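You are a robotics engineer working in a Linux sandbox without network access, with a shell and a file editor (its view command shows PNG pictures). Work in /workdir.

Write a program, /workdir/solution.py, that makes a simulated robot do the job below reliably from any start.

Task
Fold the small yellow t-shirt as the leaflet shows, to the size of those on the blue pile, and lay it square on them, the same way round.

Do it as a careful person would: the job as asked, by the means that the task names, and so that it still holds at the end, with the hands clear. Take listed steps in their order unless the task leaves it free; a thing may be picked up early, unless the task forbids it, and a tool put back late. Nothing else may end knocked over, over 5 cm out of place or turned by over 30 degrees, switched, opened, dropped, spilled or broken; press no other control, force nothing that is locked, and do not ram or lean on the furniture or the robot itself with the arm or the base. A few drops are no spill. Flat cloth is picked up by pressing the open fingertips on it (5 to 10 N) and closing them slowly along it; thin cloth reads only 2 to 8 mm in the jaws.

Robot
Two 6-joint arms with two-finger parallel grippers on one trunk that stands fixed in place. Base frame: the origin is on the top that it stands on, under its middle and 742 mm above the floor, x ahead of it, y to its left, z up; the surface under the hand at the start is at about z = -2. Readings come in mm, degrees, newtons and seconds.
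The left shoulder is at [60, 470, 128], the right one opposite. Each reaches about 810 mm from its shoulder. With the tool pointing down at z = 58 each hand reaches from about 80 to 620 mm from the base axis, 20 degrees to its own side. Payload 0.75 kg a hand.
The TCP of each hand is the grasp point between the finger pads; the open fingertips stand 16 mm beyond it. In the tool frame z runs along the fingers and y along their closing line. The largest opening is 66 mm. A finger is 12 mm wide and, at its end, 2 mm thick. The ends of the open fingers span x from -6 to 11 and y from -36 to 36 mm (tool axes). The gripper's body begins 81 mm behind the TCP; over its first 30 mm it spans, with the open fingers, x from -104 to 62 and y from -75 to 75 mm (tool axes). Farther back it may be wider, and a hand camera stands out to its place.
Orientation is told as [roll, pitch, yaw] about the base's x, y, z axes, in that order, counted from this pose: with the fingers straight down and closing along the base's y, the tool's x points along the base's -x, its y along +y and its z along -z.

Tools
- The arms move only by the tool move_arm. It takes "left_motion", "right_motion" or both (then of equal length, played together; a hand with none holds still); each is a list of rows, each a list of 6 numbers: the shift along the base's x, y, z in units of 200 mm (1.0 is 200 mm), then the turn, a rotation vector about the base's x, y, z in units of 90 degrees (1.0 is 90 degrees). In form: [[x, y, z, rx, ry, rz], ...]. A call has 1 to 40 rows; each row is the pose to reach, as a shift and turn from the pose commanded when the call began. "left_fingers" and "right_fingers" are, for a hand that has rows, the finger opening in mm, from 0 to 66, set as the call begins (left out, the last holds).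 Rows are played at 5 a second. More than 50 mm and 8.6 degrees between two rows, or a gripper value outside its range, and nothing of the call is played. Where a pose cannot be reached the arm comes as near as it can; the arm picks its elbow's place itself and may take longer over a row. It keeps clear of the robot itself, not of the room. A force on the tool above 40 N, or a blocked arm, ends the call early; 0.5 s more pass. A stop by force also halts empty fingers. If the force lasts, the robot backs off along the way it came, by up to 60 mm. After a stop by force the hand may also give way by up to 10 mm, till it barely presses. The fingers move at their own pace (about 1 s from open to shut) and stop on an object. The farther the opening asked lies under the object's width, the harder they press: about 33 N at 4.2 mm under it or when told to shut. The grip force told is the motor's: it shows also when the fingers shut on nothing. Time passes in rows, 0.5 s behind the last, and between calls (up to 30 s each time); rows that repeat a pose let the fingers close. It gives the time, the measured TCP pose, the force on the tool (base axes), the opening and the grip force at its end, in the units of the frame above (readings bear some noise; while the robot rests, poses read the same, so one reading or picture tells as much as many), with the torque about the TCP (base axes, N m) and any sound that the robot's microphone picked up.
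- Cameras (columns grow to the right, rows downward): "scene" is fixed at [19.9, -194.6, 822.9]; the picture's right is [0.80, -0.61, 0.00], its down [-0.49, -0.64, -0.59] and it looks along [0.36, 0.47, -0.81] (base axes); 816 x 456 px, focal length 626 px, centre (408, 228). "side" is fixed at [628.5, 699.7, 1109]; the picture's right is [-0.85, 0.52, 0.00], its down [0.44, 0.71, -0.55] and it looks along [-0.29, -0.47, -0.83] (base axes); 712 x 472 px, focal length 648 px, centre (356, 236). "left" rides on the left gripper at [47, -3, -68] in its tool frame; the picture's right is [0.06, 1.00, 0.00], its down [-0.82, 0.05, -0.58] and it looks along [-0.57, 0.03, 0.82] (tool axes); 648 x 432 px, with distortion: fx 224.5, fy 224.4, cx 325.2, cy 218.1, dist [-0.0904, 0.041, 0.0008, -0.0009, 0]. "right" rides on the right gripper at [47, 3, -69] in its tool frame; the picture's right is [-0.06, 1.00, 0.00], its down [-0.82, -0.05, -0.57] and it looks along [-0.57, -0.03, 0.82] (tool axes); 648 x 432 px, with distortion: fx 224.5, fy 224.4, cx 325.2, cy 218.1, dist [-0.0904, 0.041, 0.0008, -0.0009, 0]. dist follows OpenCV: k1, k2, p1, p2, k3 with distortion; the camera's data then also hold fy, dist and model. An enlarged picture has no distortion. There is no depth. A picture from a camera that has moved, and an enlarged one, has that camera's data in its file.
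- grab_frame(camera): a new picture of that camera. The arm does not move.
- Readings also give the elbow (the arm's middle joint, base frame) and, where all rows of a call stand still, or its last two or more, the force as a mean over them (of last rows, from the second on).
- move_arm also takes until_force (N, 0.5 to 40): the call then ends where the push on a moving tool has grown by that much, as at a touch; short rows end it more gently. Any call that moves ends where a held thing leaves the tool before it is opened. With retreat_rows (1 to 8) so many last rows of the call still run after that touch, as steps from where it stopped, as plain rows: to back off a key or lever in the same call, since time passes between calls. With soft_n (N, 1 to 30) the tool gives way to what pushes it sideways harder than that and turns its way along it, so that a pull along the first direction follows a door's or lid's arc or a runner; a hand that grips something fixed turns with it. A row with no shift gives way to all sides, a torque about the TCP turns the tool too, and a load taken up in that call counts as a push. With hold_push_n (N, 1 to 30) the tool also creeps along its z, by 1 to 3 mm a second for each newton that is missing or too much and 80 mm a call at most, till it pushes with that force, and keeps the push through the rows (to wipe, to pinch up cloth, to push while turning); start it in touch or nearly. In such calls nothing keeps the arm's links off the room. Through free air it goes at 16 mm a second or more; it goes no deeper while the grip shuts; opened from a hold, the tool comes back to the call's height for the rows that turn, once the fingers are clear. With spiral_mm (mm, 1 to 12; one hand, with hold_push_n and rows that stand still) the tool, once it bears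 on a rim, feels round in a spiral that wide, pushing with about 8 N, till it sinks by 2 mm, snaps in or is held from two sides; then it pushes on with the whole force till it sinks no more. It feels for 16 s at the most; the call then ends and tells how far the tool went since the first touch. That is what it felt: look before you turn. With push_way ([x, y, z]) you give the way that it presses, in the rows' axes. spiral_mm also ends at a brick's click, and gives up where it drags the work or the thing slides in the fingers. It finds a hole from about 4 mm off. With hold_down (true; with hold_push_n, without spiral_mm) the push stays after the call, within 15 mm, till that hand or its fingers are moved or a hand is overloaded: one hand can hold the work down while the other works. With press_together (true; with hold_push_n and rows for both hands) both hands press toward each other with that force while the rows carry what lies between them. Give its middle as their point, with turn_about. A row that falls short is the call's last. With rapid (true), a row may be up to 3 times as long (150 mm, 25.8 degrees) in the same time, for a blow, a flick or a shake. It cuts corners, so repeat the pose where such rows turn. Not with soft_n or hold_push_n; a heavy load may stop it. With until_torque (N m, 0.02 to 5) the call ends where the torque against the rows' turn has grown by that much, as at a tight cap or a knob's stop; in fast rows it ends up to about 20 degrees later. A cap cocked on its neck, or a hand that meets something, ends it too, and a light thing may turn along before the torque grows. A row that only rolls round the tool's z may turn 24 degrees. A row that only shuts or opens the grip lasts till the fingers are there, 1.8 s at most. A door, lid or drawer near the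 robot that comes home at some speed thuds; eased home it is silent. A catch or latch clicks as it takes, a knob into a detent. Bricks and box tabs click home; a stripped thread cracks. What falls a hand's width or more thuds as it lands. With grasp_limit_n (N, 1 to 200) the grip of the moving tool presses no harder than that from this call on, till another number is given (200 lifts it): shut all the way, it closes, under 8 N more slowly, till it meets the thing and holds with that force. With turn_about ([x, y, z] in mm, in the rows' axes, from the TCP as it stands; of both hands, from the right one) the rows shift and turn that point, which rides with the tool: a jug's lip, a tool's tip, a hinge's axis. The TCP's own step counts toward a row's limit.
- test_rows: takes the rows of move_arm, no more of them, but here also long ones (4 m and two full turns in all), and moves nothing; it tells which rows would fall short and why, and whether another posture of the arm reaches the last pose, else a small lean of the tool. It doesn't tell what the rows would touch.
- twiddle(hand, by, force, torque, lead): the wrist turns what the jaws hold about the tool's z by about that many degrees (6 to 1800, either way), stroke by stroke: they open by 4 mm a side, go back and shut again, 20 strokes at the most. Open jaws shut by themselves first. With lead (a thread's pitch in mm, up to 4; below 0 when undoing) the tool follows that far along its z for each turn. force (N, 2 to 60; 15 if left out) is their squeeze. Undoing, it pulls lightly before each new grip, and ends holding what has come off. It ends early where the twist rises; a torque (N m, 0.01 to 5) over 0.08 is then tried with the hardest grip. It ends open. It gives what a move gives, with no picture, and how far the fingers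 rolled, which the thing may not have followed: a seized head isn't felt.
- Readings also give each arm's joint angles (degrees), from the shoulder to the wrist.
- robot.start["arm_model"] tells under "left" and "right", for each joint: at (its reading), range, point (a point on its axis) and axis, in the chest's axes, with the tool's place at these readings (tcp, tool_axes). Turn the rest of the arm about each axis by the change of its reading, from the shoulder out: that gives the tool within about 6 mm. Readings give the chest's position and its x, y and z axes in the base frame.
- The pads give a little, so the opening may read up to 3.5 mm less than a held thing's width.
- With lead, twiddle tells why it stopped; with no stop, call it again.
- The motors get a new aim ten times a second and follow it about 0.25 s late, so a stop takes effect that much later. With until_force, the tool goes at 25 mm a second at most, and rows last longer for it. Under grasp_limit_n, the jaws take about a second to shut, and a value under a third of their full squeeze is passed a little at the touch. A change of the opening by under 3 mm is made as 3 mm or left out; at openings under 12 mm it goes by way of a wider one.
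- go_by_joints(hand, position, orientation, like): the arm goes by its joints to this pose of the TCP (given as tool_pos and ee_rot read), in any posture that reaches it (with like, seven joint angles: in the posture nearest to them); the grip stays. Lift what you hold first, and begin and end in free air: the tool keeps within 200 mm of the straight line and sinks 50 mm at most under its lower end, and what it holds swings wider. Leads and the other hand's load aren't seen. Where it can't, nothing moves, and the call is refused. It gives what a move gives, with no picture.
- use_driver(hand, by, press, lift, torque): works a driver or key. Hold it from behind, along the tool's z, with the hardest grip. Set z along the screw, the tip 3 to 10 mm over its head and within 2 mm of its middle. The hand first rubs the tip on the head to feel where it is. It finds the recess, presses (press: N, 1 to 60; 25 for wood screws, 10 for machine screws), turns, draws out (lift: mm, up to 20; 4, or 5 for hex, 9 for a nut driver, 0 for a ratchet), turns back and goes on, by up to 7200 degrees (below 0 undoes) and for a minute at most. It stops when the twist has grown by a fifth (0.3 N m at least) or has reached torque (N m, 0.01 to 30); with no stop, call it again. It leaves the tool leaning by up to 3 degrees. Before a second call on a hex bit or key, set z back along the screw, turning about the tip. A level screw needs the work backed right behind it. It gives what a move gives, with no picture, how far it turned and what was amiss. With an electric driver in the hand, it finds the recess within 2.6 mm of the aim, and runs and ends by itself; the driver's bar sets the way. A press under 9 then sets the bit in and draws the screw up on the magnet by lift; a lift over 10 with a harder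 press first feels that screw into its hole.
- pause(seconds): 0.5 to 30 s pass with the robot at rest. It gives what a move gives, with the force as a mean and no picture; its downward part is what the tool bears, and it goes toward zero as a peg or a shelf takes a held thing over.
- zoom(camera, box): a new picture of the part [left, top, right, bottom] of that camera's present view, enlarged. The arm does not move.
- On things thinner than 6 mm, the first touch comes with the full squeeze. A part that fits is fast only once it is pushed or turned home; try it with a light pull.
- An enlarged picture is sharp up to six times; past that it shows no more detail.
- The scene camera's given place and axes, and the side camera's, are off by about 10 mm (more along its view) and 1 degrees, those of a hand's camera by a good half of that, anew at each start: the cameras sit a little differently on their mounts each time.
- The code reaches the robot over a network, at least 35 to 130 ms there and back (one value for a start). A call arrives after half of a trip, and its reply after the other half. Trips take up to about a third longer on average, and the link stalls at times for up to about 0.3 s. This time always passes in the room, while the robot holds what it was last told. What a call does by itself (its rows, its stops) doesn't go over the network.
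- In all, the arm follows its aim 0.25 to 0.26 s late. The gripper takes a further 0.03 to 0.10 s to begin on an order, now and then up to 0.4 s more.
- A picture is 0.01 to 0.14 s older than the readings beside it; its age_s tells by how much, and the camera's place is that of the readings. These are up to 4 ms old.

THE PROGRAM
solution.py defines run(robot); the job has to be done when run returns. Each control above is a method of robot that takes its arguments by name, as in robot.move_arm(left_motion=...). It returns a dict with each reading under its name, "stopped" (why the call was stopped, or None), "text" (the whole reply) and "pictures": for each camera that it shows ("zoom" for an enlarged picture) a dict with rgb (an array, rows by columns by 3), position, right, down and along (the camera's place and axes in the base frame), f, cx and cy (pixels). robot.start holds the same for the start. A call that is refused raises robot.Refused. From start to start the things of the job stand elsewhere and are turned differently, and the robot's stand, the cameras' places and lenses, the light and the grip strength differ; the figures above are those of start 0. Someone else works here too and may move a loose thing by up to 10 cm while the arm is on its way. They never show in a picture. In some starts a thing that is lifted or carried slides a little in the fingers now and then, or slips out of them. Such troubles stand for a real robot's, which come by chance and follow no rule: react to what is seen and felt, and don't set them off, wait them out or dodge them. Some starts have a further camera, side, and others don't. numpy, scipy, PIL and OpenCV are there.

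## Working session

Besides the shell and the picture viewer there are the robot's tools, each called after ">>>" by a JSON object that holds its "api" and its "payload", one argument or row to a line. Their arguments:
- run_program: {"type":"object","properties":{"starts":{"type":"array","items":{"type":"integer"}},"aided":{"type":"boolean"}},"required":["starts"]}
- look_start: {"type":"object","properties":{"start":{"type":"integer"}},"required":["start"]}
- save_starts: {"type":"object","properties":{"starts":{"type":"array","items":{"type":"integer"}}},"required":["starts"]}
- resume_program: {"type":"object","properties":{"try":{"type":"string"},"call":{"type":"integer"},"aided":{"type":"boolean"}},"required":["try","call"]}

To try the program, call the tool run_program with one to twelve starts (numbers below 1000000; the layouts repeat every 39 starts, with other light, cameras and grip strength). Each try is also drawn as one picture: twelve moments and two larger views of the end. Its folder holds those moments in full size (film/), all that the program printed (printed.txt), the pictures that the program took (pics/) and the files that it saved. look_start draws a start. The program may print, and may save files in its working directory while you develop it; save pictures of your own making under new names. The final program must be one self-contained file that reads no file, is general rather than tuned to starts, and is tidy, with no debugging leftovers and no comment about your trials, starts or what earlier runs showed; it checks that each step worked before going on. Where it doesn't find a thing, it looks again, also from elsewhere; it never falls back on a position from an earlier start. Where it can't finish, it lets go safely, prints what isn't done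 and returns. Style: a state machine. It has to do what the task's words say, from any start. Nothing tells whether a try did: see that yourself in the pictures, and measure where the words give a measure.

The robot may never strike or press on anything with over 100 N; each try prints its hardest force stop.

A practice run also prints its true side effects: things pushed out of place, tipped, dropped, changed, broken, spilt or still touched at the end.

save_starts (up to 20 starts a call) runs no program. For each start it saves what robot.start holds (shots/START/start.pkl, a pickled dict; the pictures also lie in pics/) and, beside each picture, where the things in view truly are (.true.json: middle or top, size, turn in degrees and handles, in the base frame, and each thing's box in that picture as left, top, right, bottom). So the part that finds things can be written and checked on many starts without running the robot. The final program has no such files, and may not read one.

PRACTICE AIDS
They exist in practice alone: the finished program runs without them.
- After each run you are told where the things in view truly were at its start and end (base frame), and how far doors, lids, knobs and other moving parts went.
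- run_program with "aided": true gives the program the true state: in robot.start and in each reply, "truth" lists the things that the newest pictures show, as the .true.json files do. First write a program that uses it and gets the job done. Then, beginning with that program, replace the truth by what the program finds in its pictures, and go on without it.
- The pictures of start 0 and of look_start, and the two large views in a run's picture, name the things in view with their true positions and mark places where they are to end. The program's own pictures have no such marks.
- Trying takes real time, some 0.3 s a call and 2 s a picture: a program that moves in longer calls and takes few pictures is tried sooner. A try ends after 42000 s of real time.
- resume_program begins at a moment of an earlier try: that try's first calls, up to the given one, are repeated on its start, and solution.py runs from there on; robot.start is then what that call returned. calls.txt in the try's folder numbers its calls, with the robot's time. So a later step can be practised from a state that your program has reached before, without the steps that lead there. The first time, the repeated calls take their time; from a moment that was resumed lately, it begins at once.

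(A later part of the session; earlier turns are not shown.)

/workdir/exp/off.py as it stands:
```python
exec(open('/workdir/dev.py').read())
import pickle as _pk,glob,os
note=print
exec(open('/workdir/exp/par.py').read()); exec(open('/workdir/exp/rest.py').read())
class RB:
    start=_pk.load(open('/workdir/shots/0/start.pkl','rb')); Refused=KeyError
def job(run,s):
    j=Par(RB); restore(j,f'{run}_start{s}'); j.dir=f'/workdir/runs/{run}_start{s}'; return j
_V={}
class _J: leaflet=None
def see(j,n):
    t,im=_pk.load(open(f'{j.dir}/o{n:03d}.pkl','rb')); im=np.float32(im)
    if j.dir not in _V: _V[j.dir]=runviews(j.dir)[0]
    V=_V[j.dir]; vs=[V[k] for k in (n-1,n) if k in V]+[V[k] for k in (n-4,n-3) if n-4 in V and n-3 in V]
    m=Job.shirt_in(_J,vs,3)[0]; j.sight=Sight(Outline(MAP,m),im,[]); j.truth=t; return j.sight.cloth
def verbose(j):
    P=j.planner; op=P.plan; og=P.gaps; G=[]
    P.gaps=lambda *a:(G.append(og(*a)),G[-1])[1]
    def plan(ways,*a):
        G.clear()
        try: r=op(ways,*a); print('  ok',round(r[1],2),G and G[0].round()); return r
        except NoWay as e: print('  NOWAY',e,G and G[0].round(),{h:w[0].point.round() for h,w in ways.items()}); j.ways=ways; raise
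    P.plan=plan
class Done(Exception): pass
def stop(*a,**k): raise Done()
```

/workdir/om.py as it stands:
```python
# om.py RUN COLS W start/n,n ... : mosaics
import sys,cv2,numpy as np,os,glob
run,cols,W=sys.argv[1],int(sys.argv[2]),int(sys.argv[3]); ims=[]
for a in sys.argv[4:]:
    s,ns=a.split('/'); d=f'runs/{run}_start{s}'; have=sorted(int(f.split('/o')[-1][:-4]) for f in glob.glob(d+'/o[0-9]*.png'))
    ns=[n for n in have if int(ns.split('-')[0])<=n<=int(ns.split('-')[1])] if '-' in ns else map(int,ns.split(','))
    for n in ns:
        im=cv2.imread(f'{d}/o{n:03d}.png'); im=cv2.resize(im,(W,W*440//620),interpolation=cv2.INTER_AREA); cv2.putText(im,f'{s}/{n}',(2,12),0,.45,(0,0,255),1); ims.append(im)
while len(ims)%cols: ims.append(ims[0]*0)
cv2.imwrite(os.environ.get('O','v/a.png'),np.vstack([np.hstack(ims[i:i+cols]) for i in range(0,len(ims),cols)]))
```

View /workdir/v/a.png

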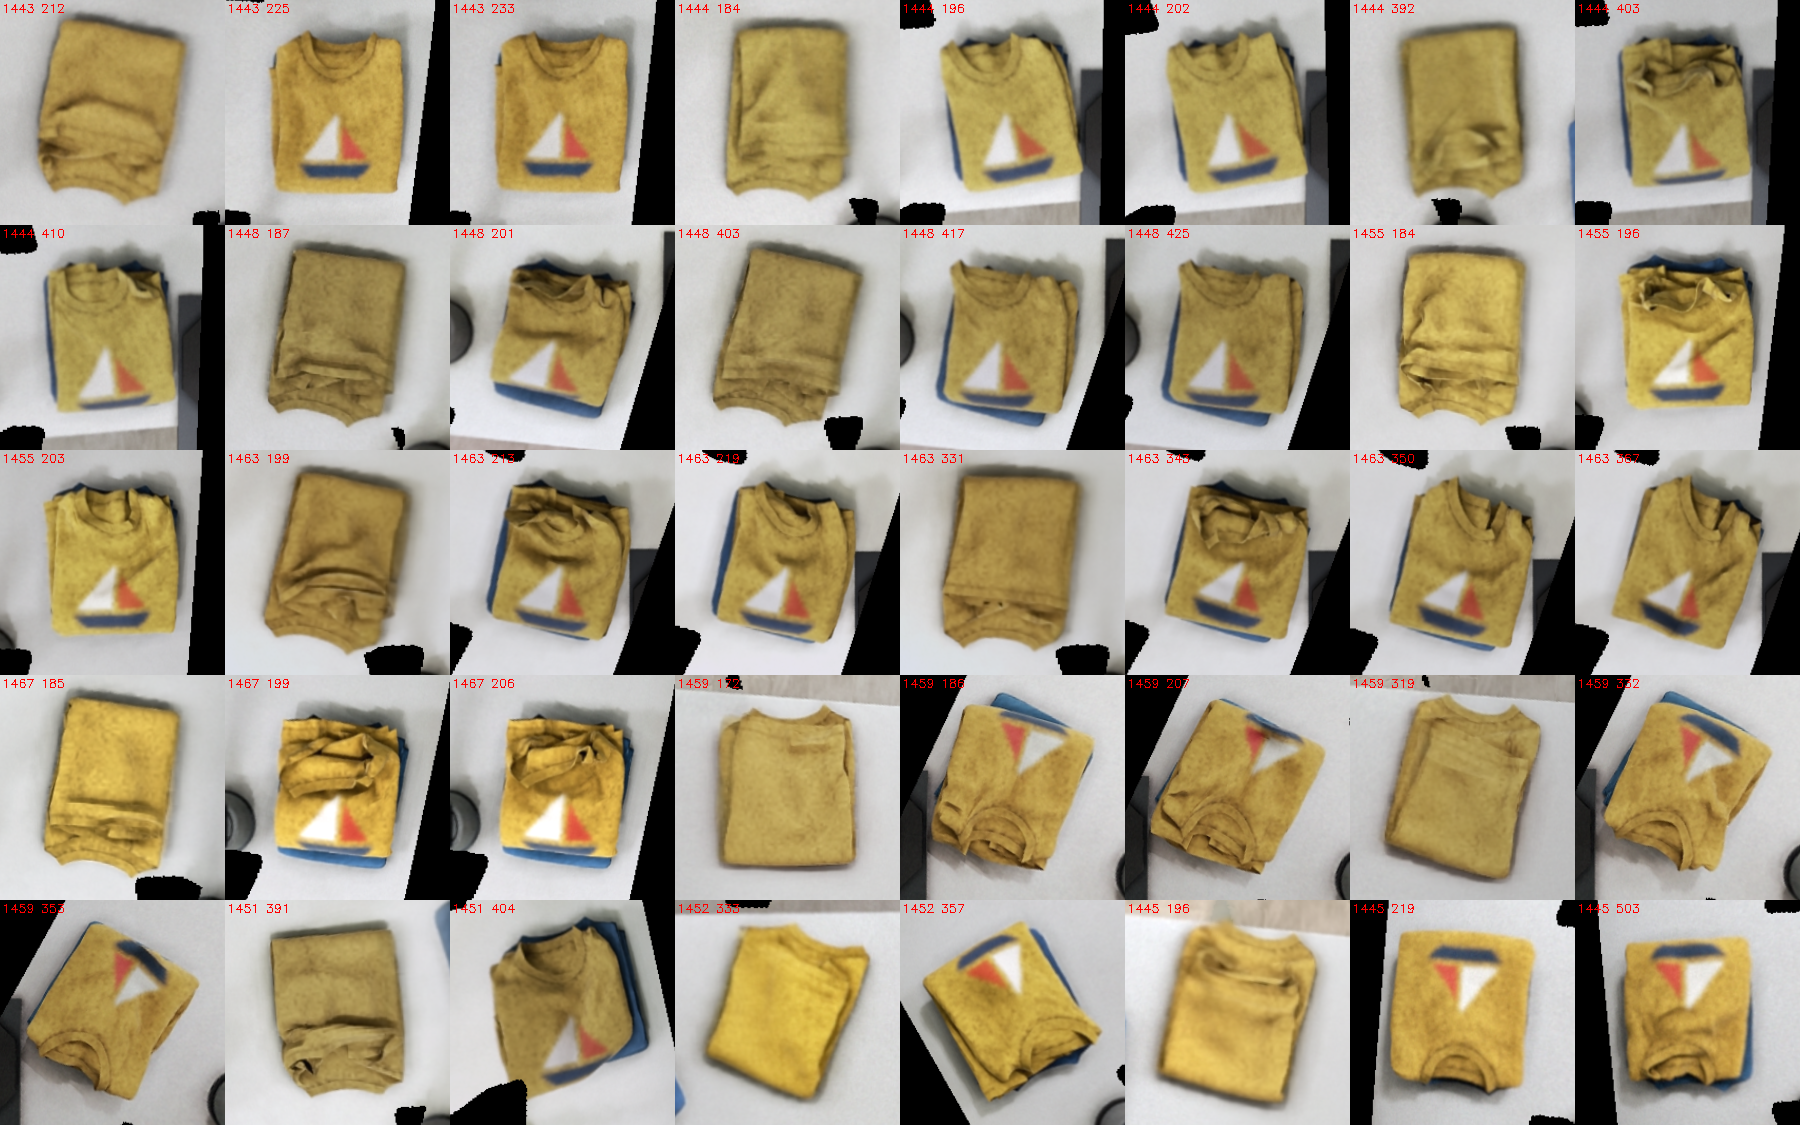

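```bash
cd /workdir && cp /tmp/folds.pkl /tmp/folds_old.pkl; python3 folds.py 024 2>&1 | cut -c1-200;  python3 om.py 024 7 260 1477/78-150 1451/123-230 1474/100-271
```

```text
1 1443/124 L( 23 142 j  0)>( 17  58 j  0 z21) w3.4 R(324 227 j 14)>(335  11 j 14 z20) w3.8 tip 233 corner 144> 34 slid -10 -7 [86 89 89 89 90]
1 1443/337 L( 20 146 j -1)>( 16  56 j  0 z18) w2.2 R(332 169 j-16)>(340  38 j-31 z14) w3.2 tip 165 corner 150> 31 slid -12  2 [87 88 86 82 75]
1 1444/118 L(  8 131 j  3)>( 10  35 j  3 z14) w2.9 R(304 190 j  3)>(323   8 j  3 z14) w3.4 tip 196 corner 126>-10 slid -22  0 [55 60 67 73 85]
1 1444/338 L(  7 132 j  3)>( 11  37 j  3 z14) w2.7 R(282 185 j  4)>(304  13 j  4 z16) w3.4 tip 168 corner 125>  1 slid -21 -1 [55 65 69 78 87]
1 1445/115 L( 33 128 j  1)>( 32  61 j  1 z15) w3.2 R(339 193 j 16)>(353  44 j 16 z13) w4.0 tip 208 corner 137> 21 slid -8 -5 [73 72 75 82 87]
1 1445/406 R( 52 138 j -1)>( 46  66 j-15 z17) w2.8 L(331 229 j -1)>(336 -17 j-15 z17) w1.9 tip 240 corner 142> 50 slid -14 -6 [91 79 80 80 81]
1 1448/124 L( 19 142 j  0)>( 15  51 j  0 z14) w2.5 R(336 177 j  0)>(347  15 j  0 z13) w3.4 tip 156 corner 143>  4 slid -14 -5 [70 76 76 83 87]
1 1448/329 R( 17 144 j  2)>( 16  44 j 17 z14) w2.2 L(320 196 j  1)>(334  35 j  1 z15) w4.0 tip 186 corner 129>-13 slid -14 -13 [71 79 84 88 89]
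1 1451/123 L( 26 141 j -3)>( 18  58 j -2 z19) w2.0 R(317 220 j -3)>(317   1 j 11 z17) w3.6 tip 242 corner 154> 58 slid -11 -11 [94 97 94 93 92]
1 1451/318 L( 24 150 j -1)>( 19  44 j -1 z19) w3.9 R(322 216 j-31)>(327 -19 j-30 z 6) w2.0 tip 238 corner 152>  0 slid -20 -7 [62 65 68 72 75]
1 1452/256 L( 21 137 j  2)>( 20  57 j-12 z17) w3.2 R(302 206 j 17)>(319  38 j 17 z14) w4.0 tip 203 corner 135> 37 slid -15 -11 [ 79  83  92  96 107]
1 1455/111 L( 11 148 j  0)>(  9  51 j  0 z20) w2.5 R(321 230 j 30)>(330 -14 j 15 z 8) w2.5 tip 243 corner 155> 17 slid -12  0 [82 84 83 86 87]
1 1455/370 L( 19 145 j  0)>( 17  48 j  0 z21) w3.0 R(309 221 j 13)>(319 -12 j 14 z 7) w2.4 tip 234 corner 146> 35 slid -10  0 [ 88  92  94  98 101]
1 1459/ 97 R( 29 130 j  1)>( 29  60 j  2 z15) w3.8 L(271 174 j  1)>(285  25 j  1 z12) w3.2 tip 144 corner 136> 21 slid -12 -5 [76 74 82 89 91]
1 1459/255 L( 32 122 j  0)>( 29  64 j 15 z13) w2.0 R(344 186 j 15)>(355  46 j 14 z12) w4.1 tip 171 corner 128> 50 slid -6 -12 [88 84 83 82 82]
1 1463/129 L(  8 148 j  0)>(  8  41 j  0 z17) w2.2 R(323 180 j  0)>(337  30 j  0 z12) w4.8 tip 182 corner 148>  6 slid -20 -6 [74 75 74 79 86]
1 1463/265 L( 19 123 j  2)>( 21  37 j  3 z20) w2.2 R(311 197 j  2)>(332  -9 j  2 z12) w2.2 tip 201 corner 125> 32 slid -6 -2 [74 76 79 84 84]
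1 1467/111 L( 12 145 j  2)>( 11  49 j  2 z18) w2.4 R(333 193 j  2)>(350  10 j 16 z13) w3.2 tip 178 corner 146> -3 slid -14 -7 [70 72 76 80 84]
1 1474/100 L( 12 149 j -1)>(  7  55 j -1 z22) w2.2 R(324 188 j 13)>(333  41 j 14 z14) w4.8 tip 228 corner 152> 23 slid -16 -8 [ 91  94  95  97 100]
1 1474/207 L( 24 125 j  3)>( 25  52 j  3 z17) w2.2 R(299 194 j 18)>(320  32 j 19 z16) w3.1 tip 207 corner  91> 38 slid -11 -3 [ 80  90 102 100 101]
2 1443/152 L( 28 149 j -1)>( 22  54 j -1 z16) w2.9 R(335 150 j-62)>(343  74 j-61 z15) w3.8 tip 244 corner 158> 20 slid -21 -5 [ 85  91  92 149  98]
2 1443/363 L( 15 142 j  0)>( 13  43 j  1 z15) w3.0 R(326 153 j-73)>(337  70 j-73 z10) w3.0 tip 213 corner 151> 42 slid -16  0 [ 68  71  69 132  73]
2 1444/143 L( 23 157 j -5)>( 14  88 j -4 z16) w4.3 R(319 242 j-49)>(310  22 j-49 z13) w2.9 tip 252 corner 172> 35 slid -19 -5 [87 87 82 72 67]
2 1444/362 L( 31 163 j -5)>( 19  88 j -6 z16) w2.1 R(336 201 j-36)>(328  22 j-35 z15) w2.4 tip 174 corner 174> 49 slid -12 -10 [93 90 80 69 61]
2 1445/145 L( 51 155 j-31)>( 45  70 j-31 z18) w2.8 R(346 239 j -1)>(347 -20 j -1 z16) w2.0 tip 246 corner 162> 37 slid -12 -13 [92 88 85 85 86]
2 1445/431 L( 50 153 j-28)>( 48  60 j-28 z11) w2.5 R(351 245 j  1)>(368 -16 j  2 z15) w2.0 tip 250 corner 156> 52 slid -7 -16 [69 74 83 87 90]
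2 1448/146 L( 20 159 j -2)>( 12  70 j -1 z16) w2.1 R(309 238 j-64)>(309  37 j-63 z11) w4.0 tip 249 corner 174> 43 slid -17  7 [99 91 79 73 69]
2 1448/359 L( 33 155 j -3)>( 24  72 j -3 z18) w3.8 R(326 235 j-62)>(322  29 j-62 z13) w3.3 tip 249 corner 172> 30 slid -23 15 [93 89 79 71 68]
2 1451/180 L(-15 -66 j-56)>( -1 -123 j-57 z11) w2.4 R( 22 154 j 18)>( 48 106 j 32 z 0) w2.7 tip  -4 corner 130>123 slid 50 72 [173 171 164 185 213]
2 1451/343 L( 16 150 j -2)>(  9  78 j -2 z15) w2.7 R(301 195 j-61)>(307  60 j-62 z12) w3.6 tip 200 corner 154> 36 slid -18  9 [102 101  93  89  77]
2 1452/290 L( 47 150 j-62)>( 42  59 j-62 z20) w3.2 R(355 167 j -2)>(358 -14 j -2 z17) w4.0 tip 163 corner 141> 56 slid  3 -8 [79 74 67 65 59]
2 1455/140 L( 19 154 j -1)>( 13  53 j -1 z16) w2.2 R(306 228 j-47)>(309  32 j-47 z 6) w3.9 tip 238 corner 164> 15 slid -20 14 [82 83 80 77 77]
2 1455/400 L( 28 148 j -3)>( 21  52 j -2 z16) w2.9 R(320 205 j-46)>(319  21 j-46 z 6) w3.4 tip 248 corner 169> 14 slid -23 23 [81 87 81 74 73]
2 1459/128 L( 44 151 j-31)>( 37  64 j-16 z14) w4.1 R(342 240 j -1)>(348 -31 j -1 z15) w2.6 tip 246 corner 152> 41 slid  8 -15 [79 87 87 89 89]
2 1459/279 L( 49 158 j-44)>( 45  43 j-43 z19) w3.8 R(341 233 j  1)>(355 -26 j  0 z12) w2.3 tip 240 corner 152> 25 slid -8 -9 [65 69 78 82 89]
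2 1463/157 L( 35 159 j -1)>( 28  68 j  0 z16) w2.2 R(320 249 j-60)>(324  21 j-60 z 7) w2.8 tip 251 corner 167> 27 slid -25 32 [95 95 90 84 78]
2 1463/289 L( 36 148 j -2)>( 28  64 j -2 z18) w3.1 R(341 203 j-46)>(342  23 j-46 z 9) w2.2 tip 193 corner 154> 44 slid -7  0 [95 93 88 82 80]
2 1467/141 L( 31 150 j -1)>( 25  67 j -1 z18) w2.4 R(320 240 j-60)>(323  36 j-60 z16) w4.0 tip 247 corner 153> 22 slid -21  9 [89 85 81 78 81]
2 1474/130 L( 22 149 j -1)>( 16  40 j -1 z18) w2.7 R(327 146 j-62)>(336  59 j-62 z12) w3.0 tip 161 corner 162>  7 slid -26 -6 [ 70  73  93 108  64]
2 1474/238 L( 46 144 j -5)>( 34  58 j -4 z18) w2.2 R(335 162 j-66)>(335  35 j-65 z12) w3.4 tip 164 corner 139> 61 slid -9 -1 [88 83 75 85 62]
```

View /workdir/v/a.png

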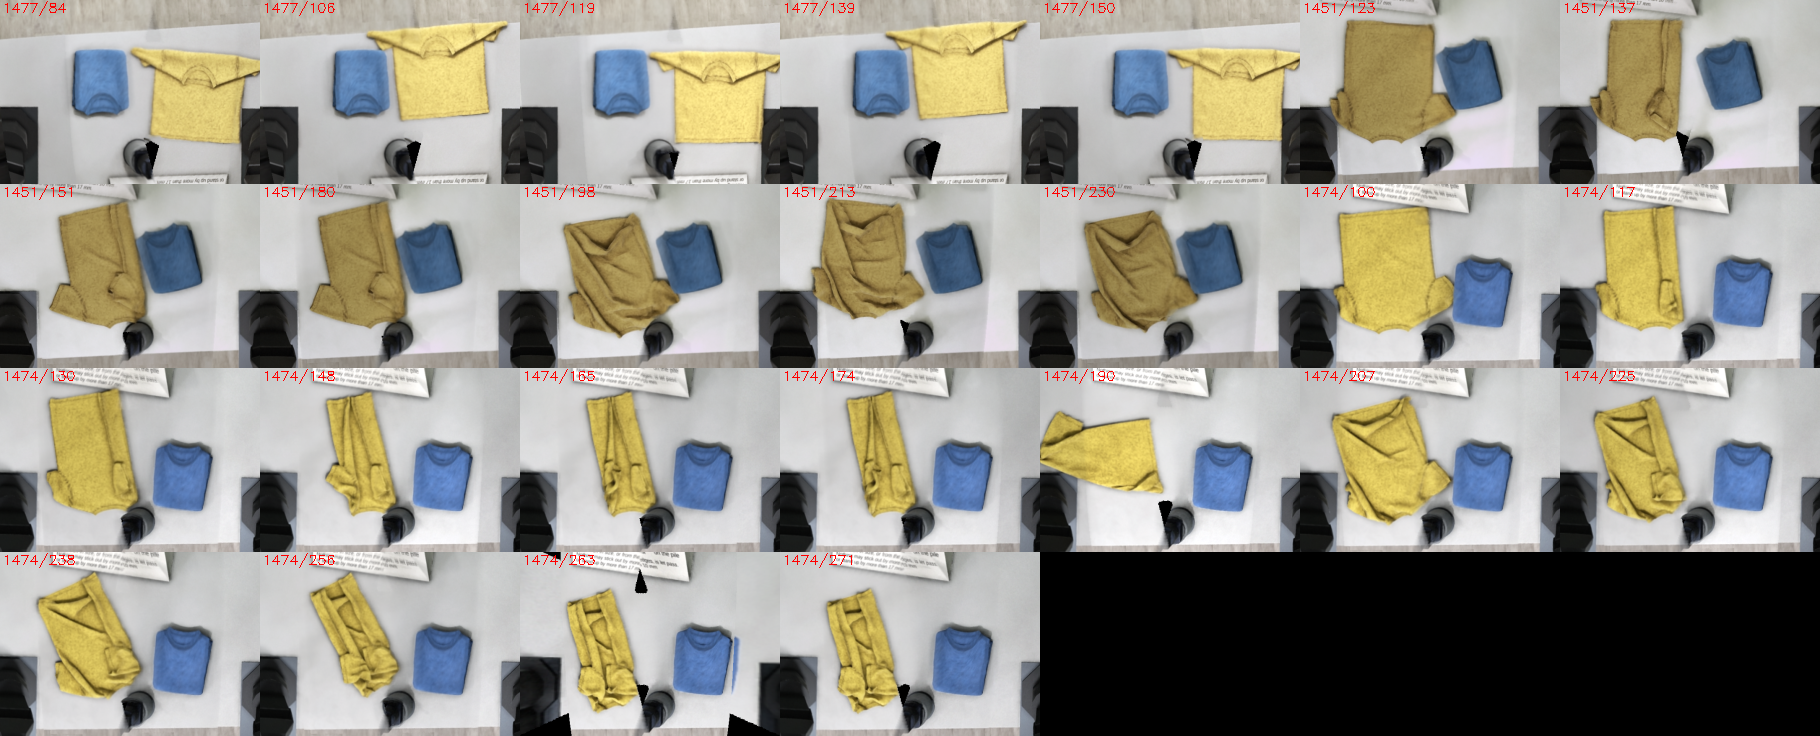

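```bash
cd /workdir && ls runs/024_start14{44,48,55,63,67,43}/o*.pkl | sed 's/.*start//; s/.pkl//; s/.o/ /' | awk '{a[$1]=a[$1]" "$2} END{for(k in a) print k,a[k]}'; grep -h "^places" runs/024_start14{44,48,55,63,67}/notes.txt | sed 's/.*level//' | cut -c1-90 | uniq;  sed -n '/^#157/,/^#175/p' runs/024_start1463/notes.txt | cut -c1-170; sed -n '/^#146/,/^#162/p' runs/024_start1448/notes.txt | cut -c1-170
```

```text
1443  038 051 070 093 111 124 139 152 170 188 195 212 225 233 245 259 273 294 320 337 350 363 380 398 405 422 425
1444  052 065 080 103 118 133 143 157 167 184 196 202 214 226 238 260 275 287 303 323 338 352 362 375 392 403 410
1448  059 073 088 109 124 139 146 160 170 187 201 213 227 241 261 275 295 312 329 346 359 373 386 403 417 425
1455  040 054 073 094 111 127 140 155 165 184 196 203 215 227 239 262 283 301 320 332 352 370 386 400 415 424
1463  056 070 088 114 129 144 157 171 181 199 213 219 231 250 265 279 289 303 313 331 343 350 367
1467  054 070 093 111 127 141 155 168 185 199 206 218 232 250 275 300 312 324 347 365 378 390
 {'left': np.float64(-6.446960907976205), 'right': np.float64(-5.704973933360691)} pile [ 
 {'left': np.float64(-1.8644299056350633), 'right': np.float64(-2.2297629624398496)} pile 
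 {'left': np.float64(-5.0483278039938), 'right': np.float64(-5.499345848407529)} pile [ 16
 {'left': np.float64(-2.7463068511862048), 'right': np.float64(-2.698586642192822)} pile [
 {'left': np.float64(0.39452717874036125), 'right': np.float64(0.23262345521530392)} pile 
#157 pic right
  truth own [[494, 118, 8], [488, -48, 16], [175, -48, 37], [174, 231, 3]] neck [71.0, -13.0, 1.0] open 0.73 top 37.0 {}
NOTE side [1] [89 84 87 83 83 88 92] [-151 -154 -150 -155 -212 -242 -166] [ -3 427] neck 8.0
#158 213.1s/1320 rows 12 l:[467 119  46] F[ 1.1 -0.9  1.3] w31.9/0 r:[179 219  41] F[0.5 0.9 0.7] w31.9/0 
#159 214.4s/1327 rows 4 l:[469 109   3] F[-0.7  0.3  5.4] w31.9/0 r:[186 230  13] F[-0.2 -5.2 10.5] w31.9/0 
#160 215.6s/1342 rows 1 l:[468 109   3] F[-0.7  0.7  8.7] w2.5/26 r:[192 229  13] F[-0.1 -1.1  9.4] w2.8/26 
#161 219.9s/1396 rows 17 l:[458  28  19] F[-2.8  3.6  1.3] w2.2/26 r:[171   1  34] F[1.  0.7 1.5] w2.8/26 
#162 220.7s/1410 rows 1 l:[464  20  18] F[-4.6  5.2  0.5] w2.2/26 r:[172   1  25] F[-0.9 -2.8  1.7] w2.8/26 
#163 221.4s/1426 rows 1 r:[171   5  23] F[ 0.3 -3.6  2.7] w2.8/26 
#164 222.4s/1442 rows 1 l:[465  18  18] F[-3.1  7.  -0.9] w16.2/0 r:[169   7  24] F[-1.6 -3.2  2.1] w15.7/0 
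#165 224.0s/1462 rows 5 l:[460 -28  50] F[-0.2  0.3 -1.6] w50.4/0 r:[185 -31  71] F[ 0.4  1.4 -1.7] w49.6/0 
#166 226.8s/1470 rows 10 l:[234 218 366] F[ 1.9 -3.   3. ] w66.1/0 r:[ 229 -169  369] F[0.1 1.2 1.9] w65.5/0 
#167 pic left
#168 pic right
#169 228.4s/1473 rows 4 l:[316 463 370] F[3.3 0.1 4. ] w66.1/0 r:[ 317 -374  366] F[ 2.7 -0.7  2. ] w65.5/0 
#170 pic left
#171 pic right
  truth own [[507, 1, 15], [508, -27, 15], [202, -77, 29], [176, -22, 35]] neck [102.0, -48.0, 1.0] open 0.46 top 50.0 {}
NOTE side [ 1 -1] [92 89 82 76 77 81 83] [-76 -82 -82 -80 -80 -79 -77] [ -8 420] neck -4.0
#172 232.6s/1479 rows 10 l:[431  49  49] F[ 0.6 -0.8  0.5] w36.1/0 r:[141  17  46] F[-0.6  1.3  1.4] w35.6/0 
#173 234.2s/1496 rows 4 l:[438  40   6] F[-1.1  0.6 10.4] w36.1/0 r:[141  28   8] F[-0.8 -5.6 10.3] w35.8/0 
#174 237.8s/1564 rows 15 l:[415 114   6] F[ 4.4 -4.3  3.2] w36.1/0 r:[130 196  15] F[-1.1 -7.5  3.4] w35.6/0 
#175 238.7s/1579 rows 2 l:[414 117  66] F[-0.3  0.3 -2.3] w36.1/0 r:[127 197  77] F[-0.7 -4.6 -0.3] w35.6/0 
#146 pic right
  truth own [[485, 160, 4], [492, -19, 17], [132, -32, 14], [169, 243, -2]] neck [73.0, -4.0, 1.0] open 0.74 top 24.0 {}
NOTE side [1] [90 83 83 82 84 86 88] [-157 -149 -151 -154 -214 -224 -160] [ -6 430] neck 0.0
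#147 218.6s/1337 rows 12 l:[459 167  42] F[ 0.  -0.7  1.1] w31.6/0 r:[176 225  36] F[-0.4  1.2  0.8] w31.9/0 
#148 220.0s/1346 rows 4 l:[471 153  -1] F[-2.8  1.8  6.8] w31.3/0 r:[171 237   7] F[-0.2 -5.7 11.1] w32.1/0 
#149 225.6s/1426 rows 1 l:[471 151  -1] F[-0.6  0.6  6.7] w2.2/24 r:[171 238   7] F[1.  1.5 8.1] w4.3/7 
#150 230.2s/1487 rows 17 l:[473  66  25] F[-3.4  4.5  0.3] w2.1/24 r:[172  26  20] F[1.  1.9 0.5] w4.0/7 
#151 231.0s/1501 rows 1 l:[478  59  21] F[-4.8  6.4 -0.3] w2.1/24 r:[173  28  19] F[ 0.2 -3.5  0.9] w4.0/7 
#152 231.8s/1517 rows 1 r:[176  35  17] F[-1.  -3.8  0.7] w4.0/7 
#153 232.8s/1538 rows 1 l:[479  58  21] F[-2.5  5.9 -0.1] w16.1/0 r:[175  35  17] F[-1.1 -3.2  1.5] w16.1/0 
#154 234.7s/1569 rows 5 l:[480  16  61] F[ 4.7 -6.4 -1.1] w50.1/0 r:[194   0  61] F[-0.2  1.4 -2.4] w49.9/0 
#155 237.2s/1572 rows 9 l:[243 230 362] F[ 0.9 -1.7  3.2] w66.0/0 r:[ 226 -161  363] F[-1.  -1.7 -4.1] w66.0/0 
#156 pic left
#157 pic right
#158 239.0s/1575 rows 3 l:[306 469 369] F[2.8 0.1 1.5] w66.0/0 r:[ 319 -374  359] F[3.8 1.  2.5] w66.0/0 
#159 pic left
#160 pic right
  truth own [[505, 45, 10], [503, 2, 16], [158, -41, 14], [185, 24, 8]] neck [97.0, -12.0, 2.0] open 0.46 top 37.0 {}
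NOTE side [ 1 -1] [88 86 79 78 80 79 78] [-84 -82 -80 -77 -77 -81 -77] [ -5 417] neck None
#161 243.9s/1581 rows 13 l:[427  90  40] F[ 2.  -1.   1.3] w36.0/0 r:[143  40  38] F[0.9 1.  1.2] w36.0/0 
#162 245.3s/1593 rows 4 l:[431  77   2] F[-3.6  5.   9. ] w35.9/0 r:[140  52   1] F[ 0.  -0.2  8.8] w35.9/0 
```

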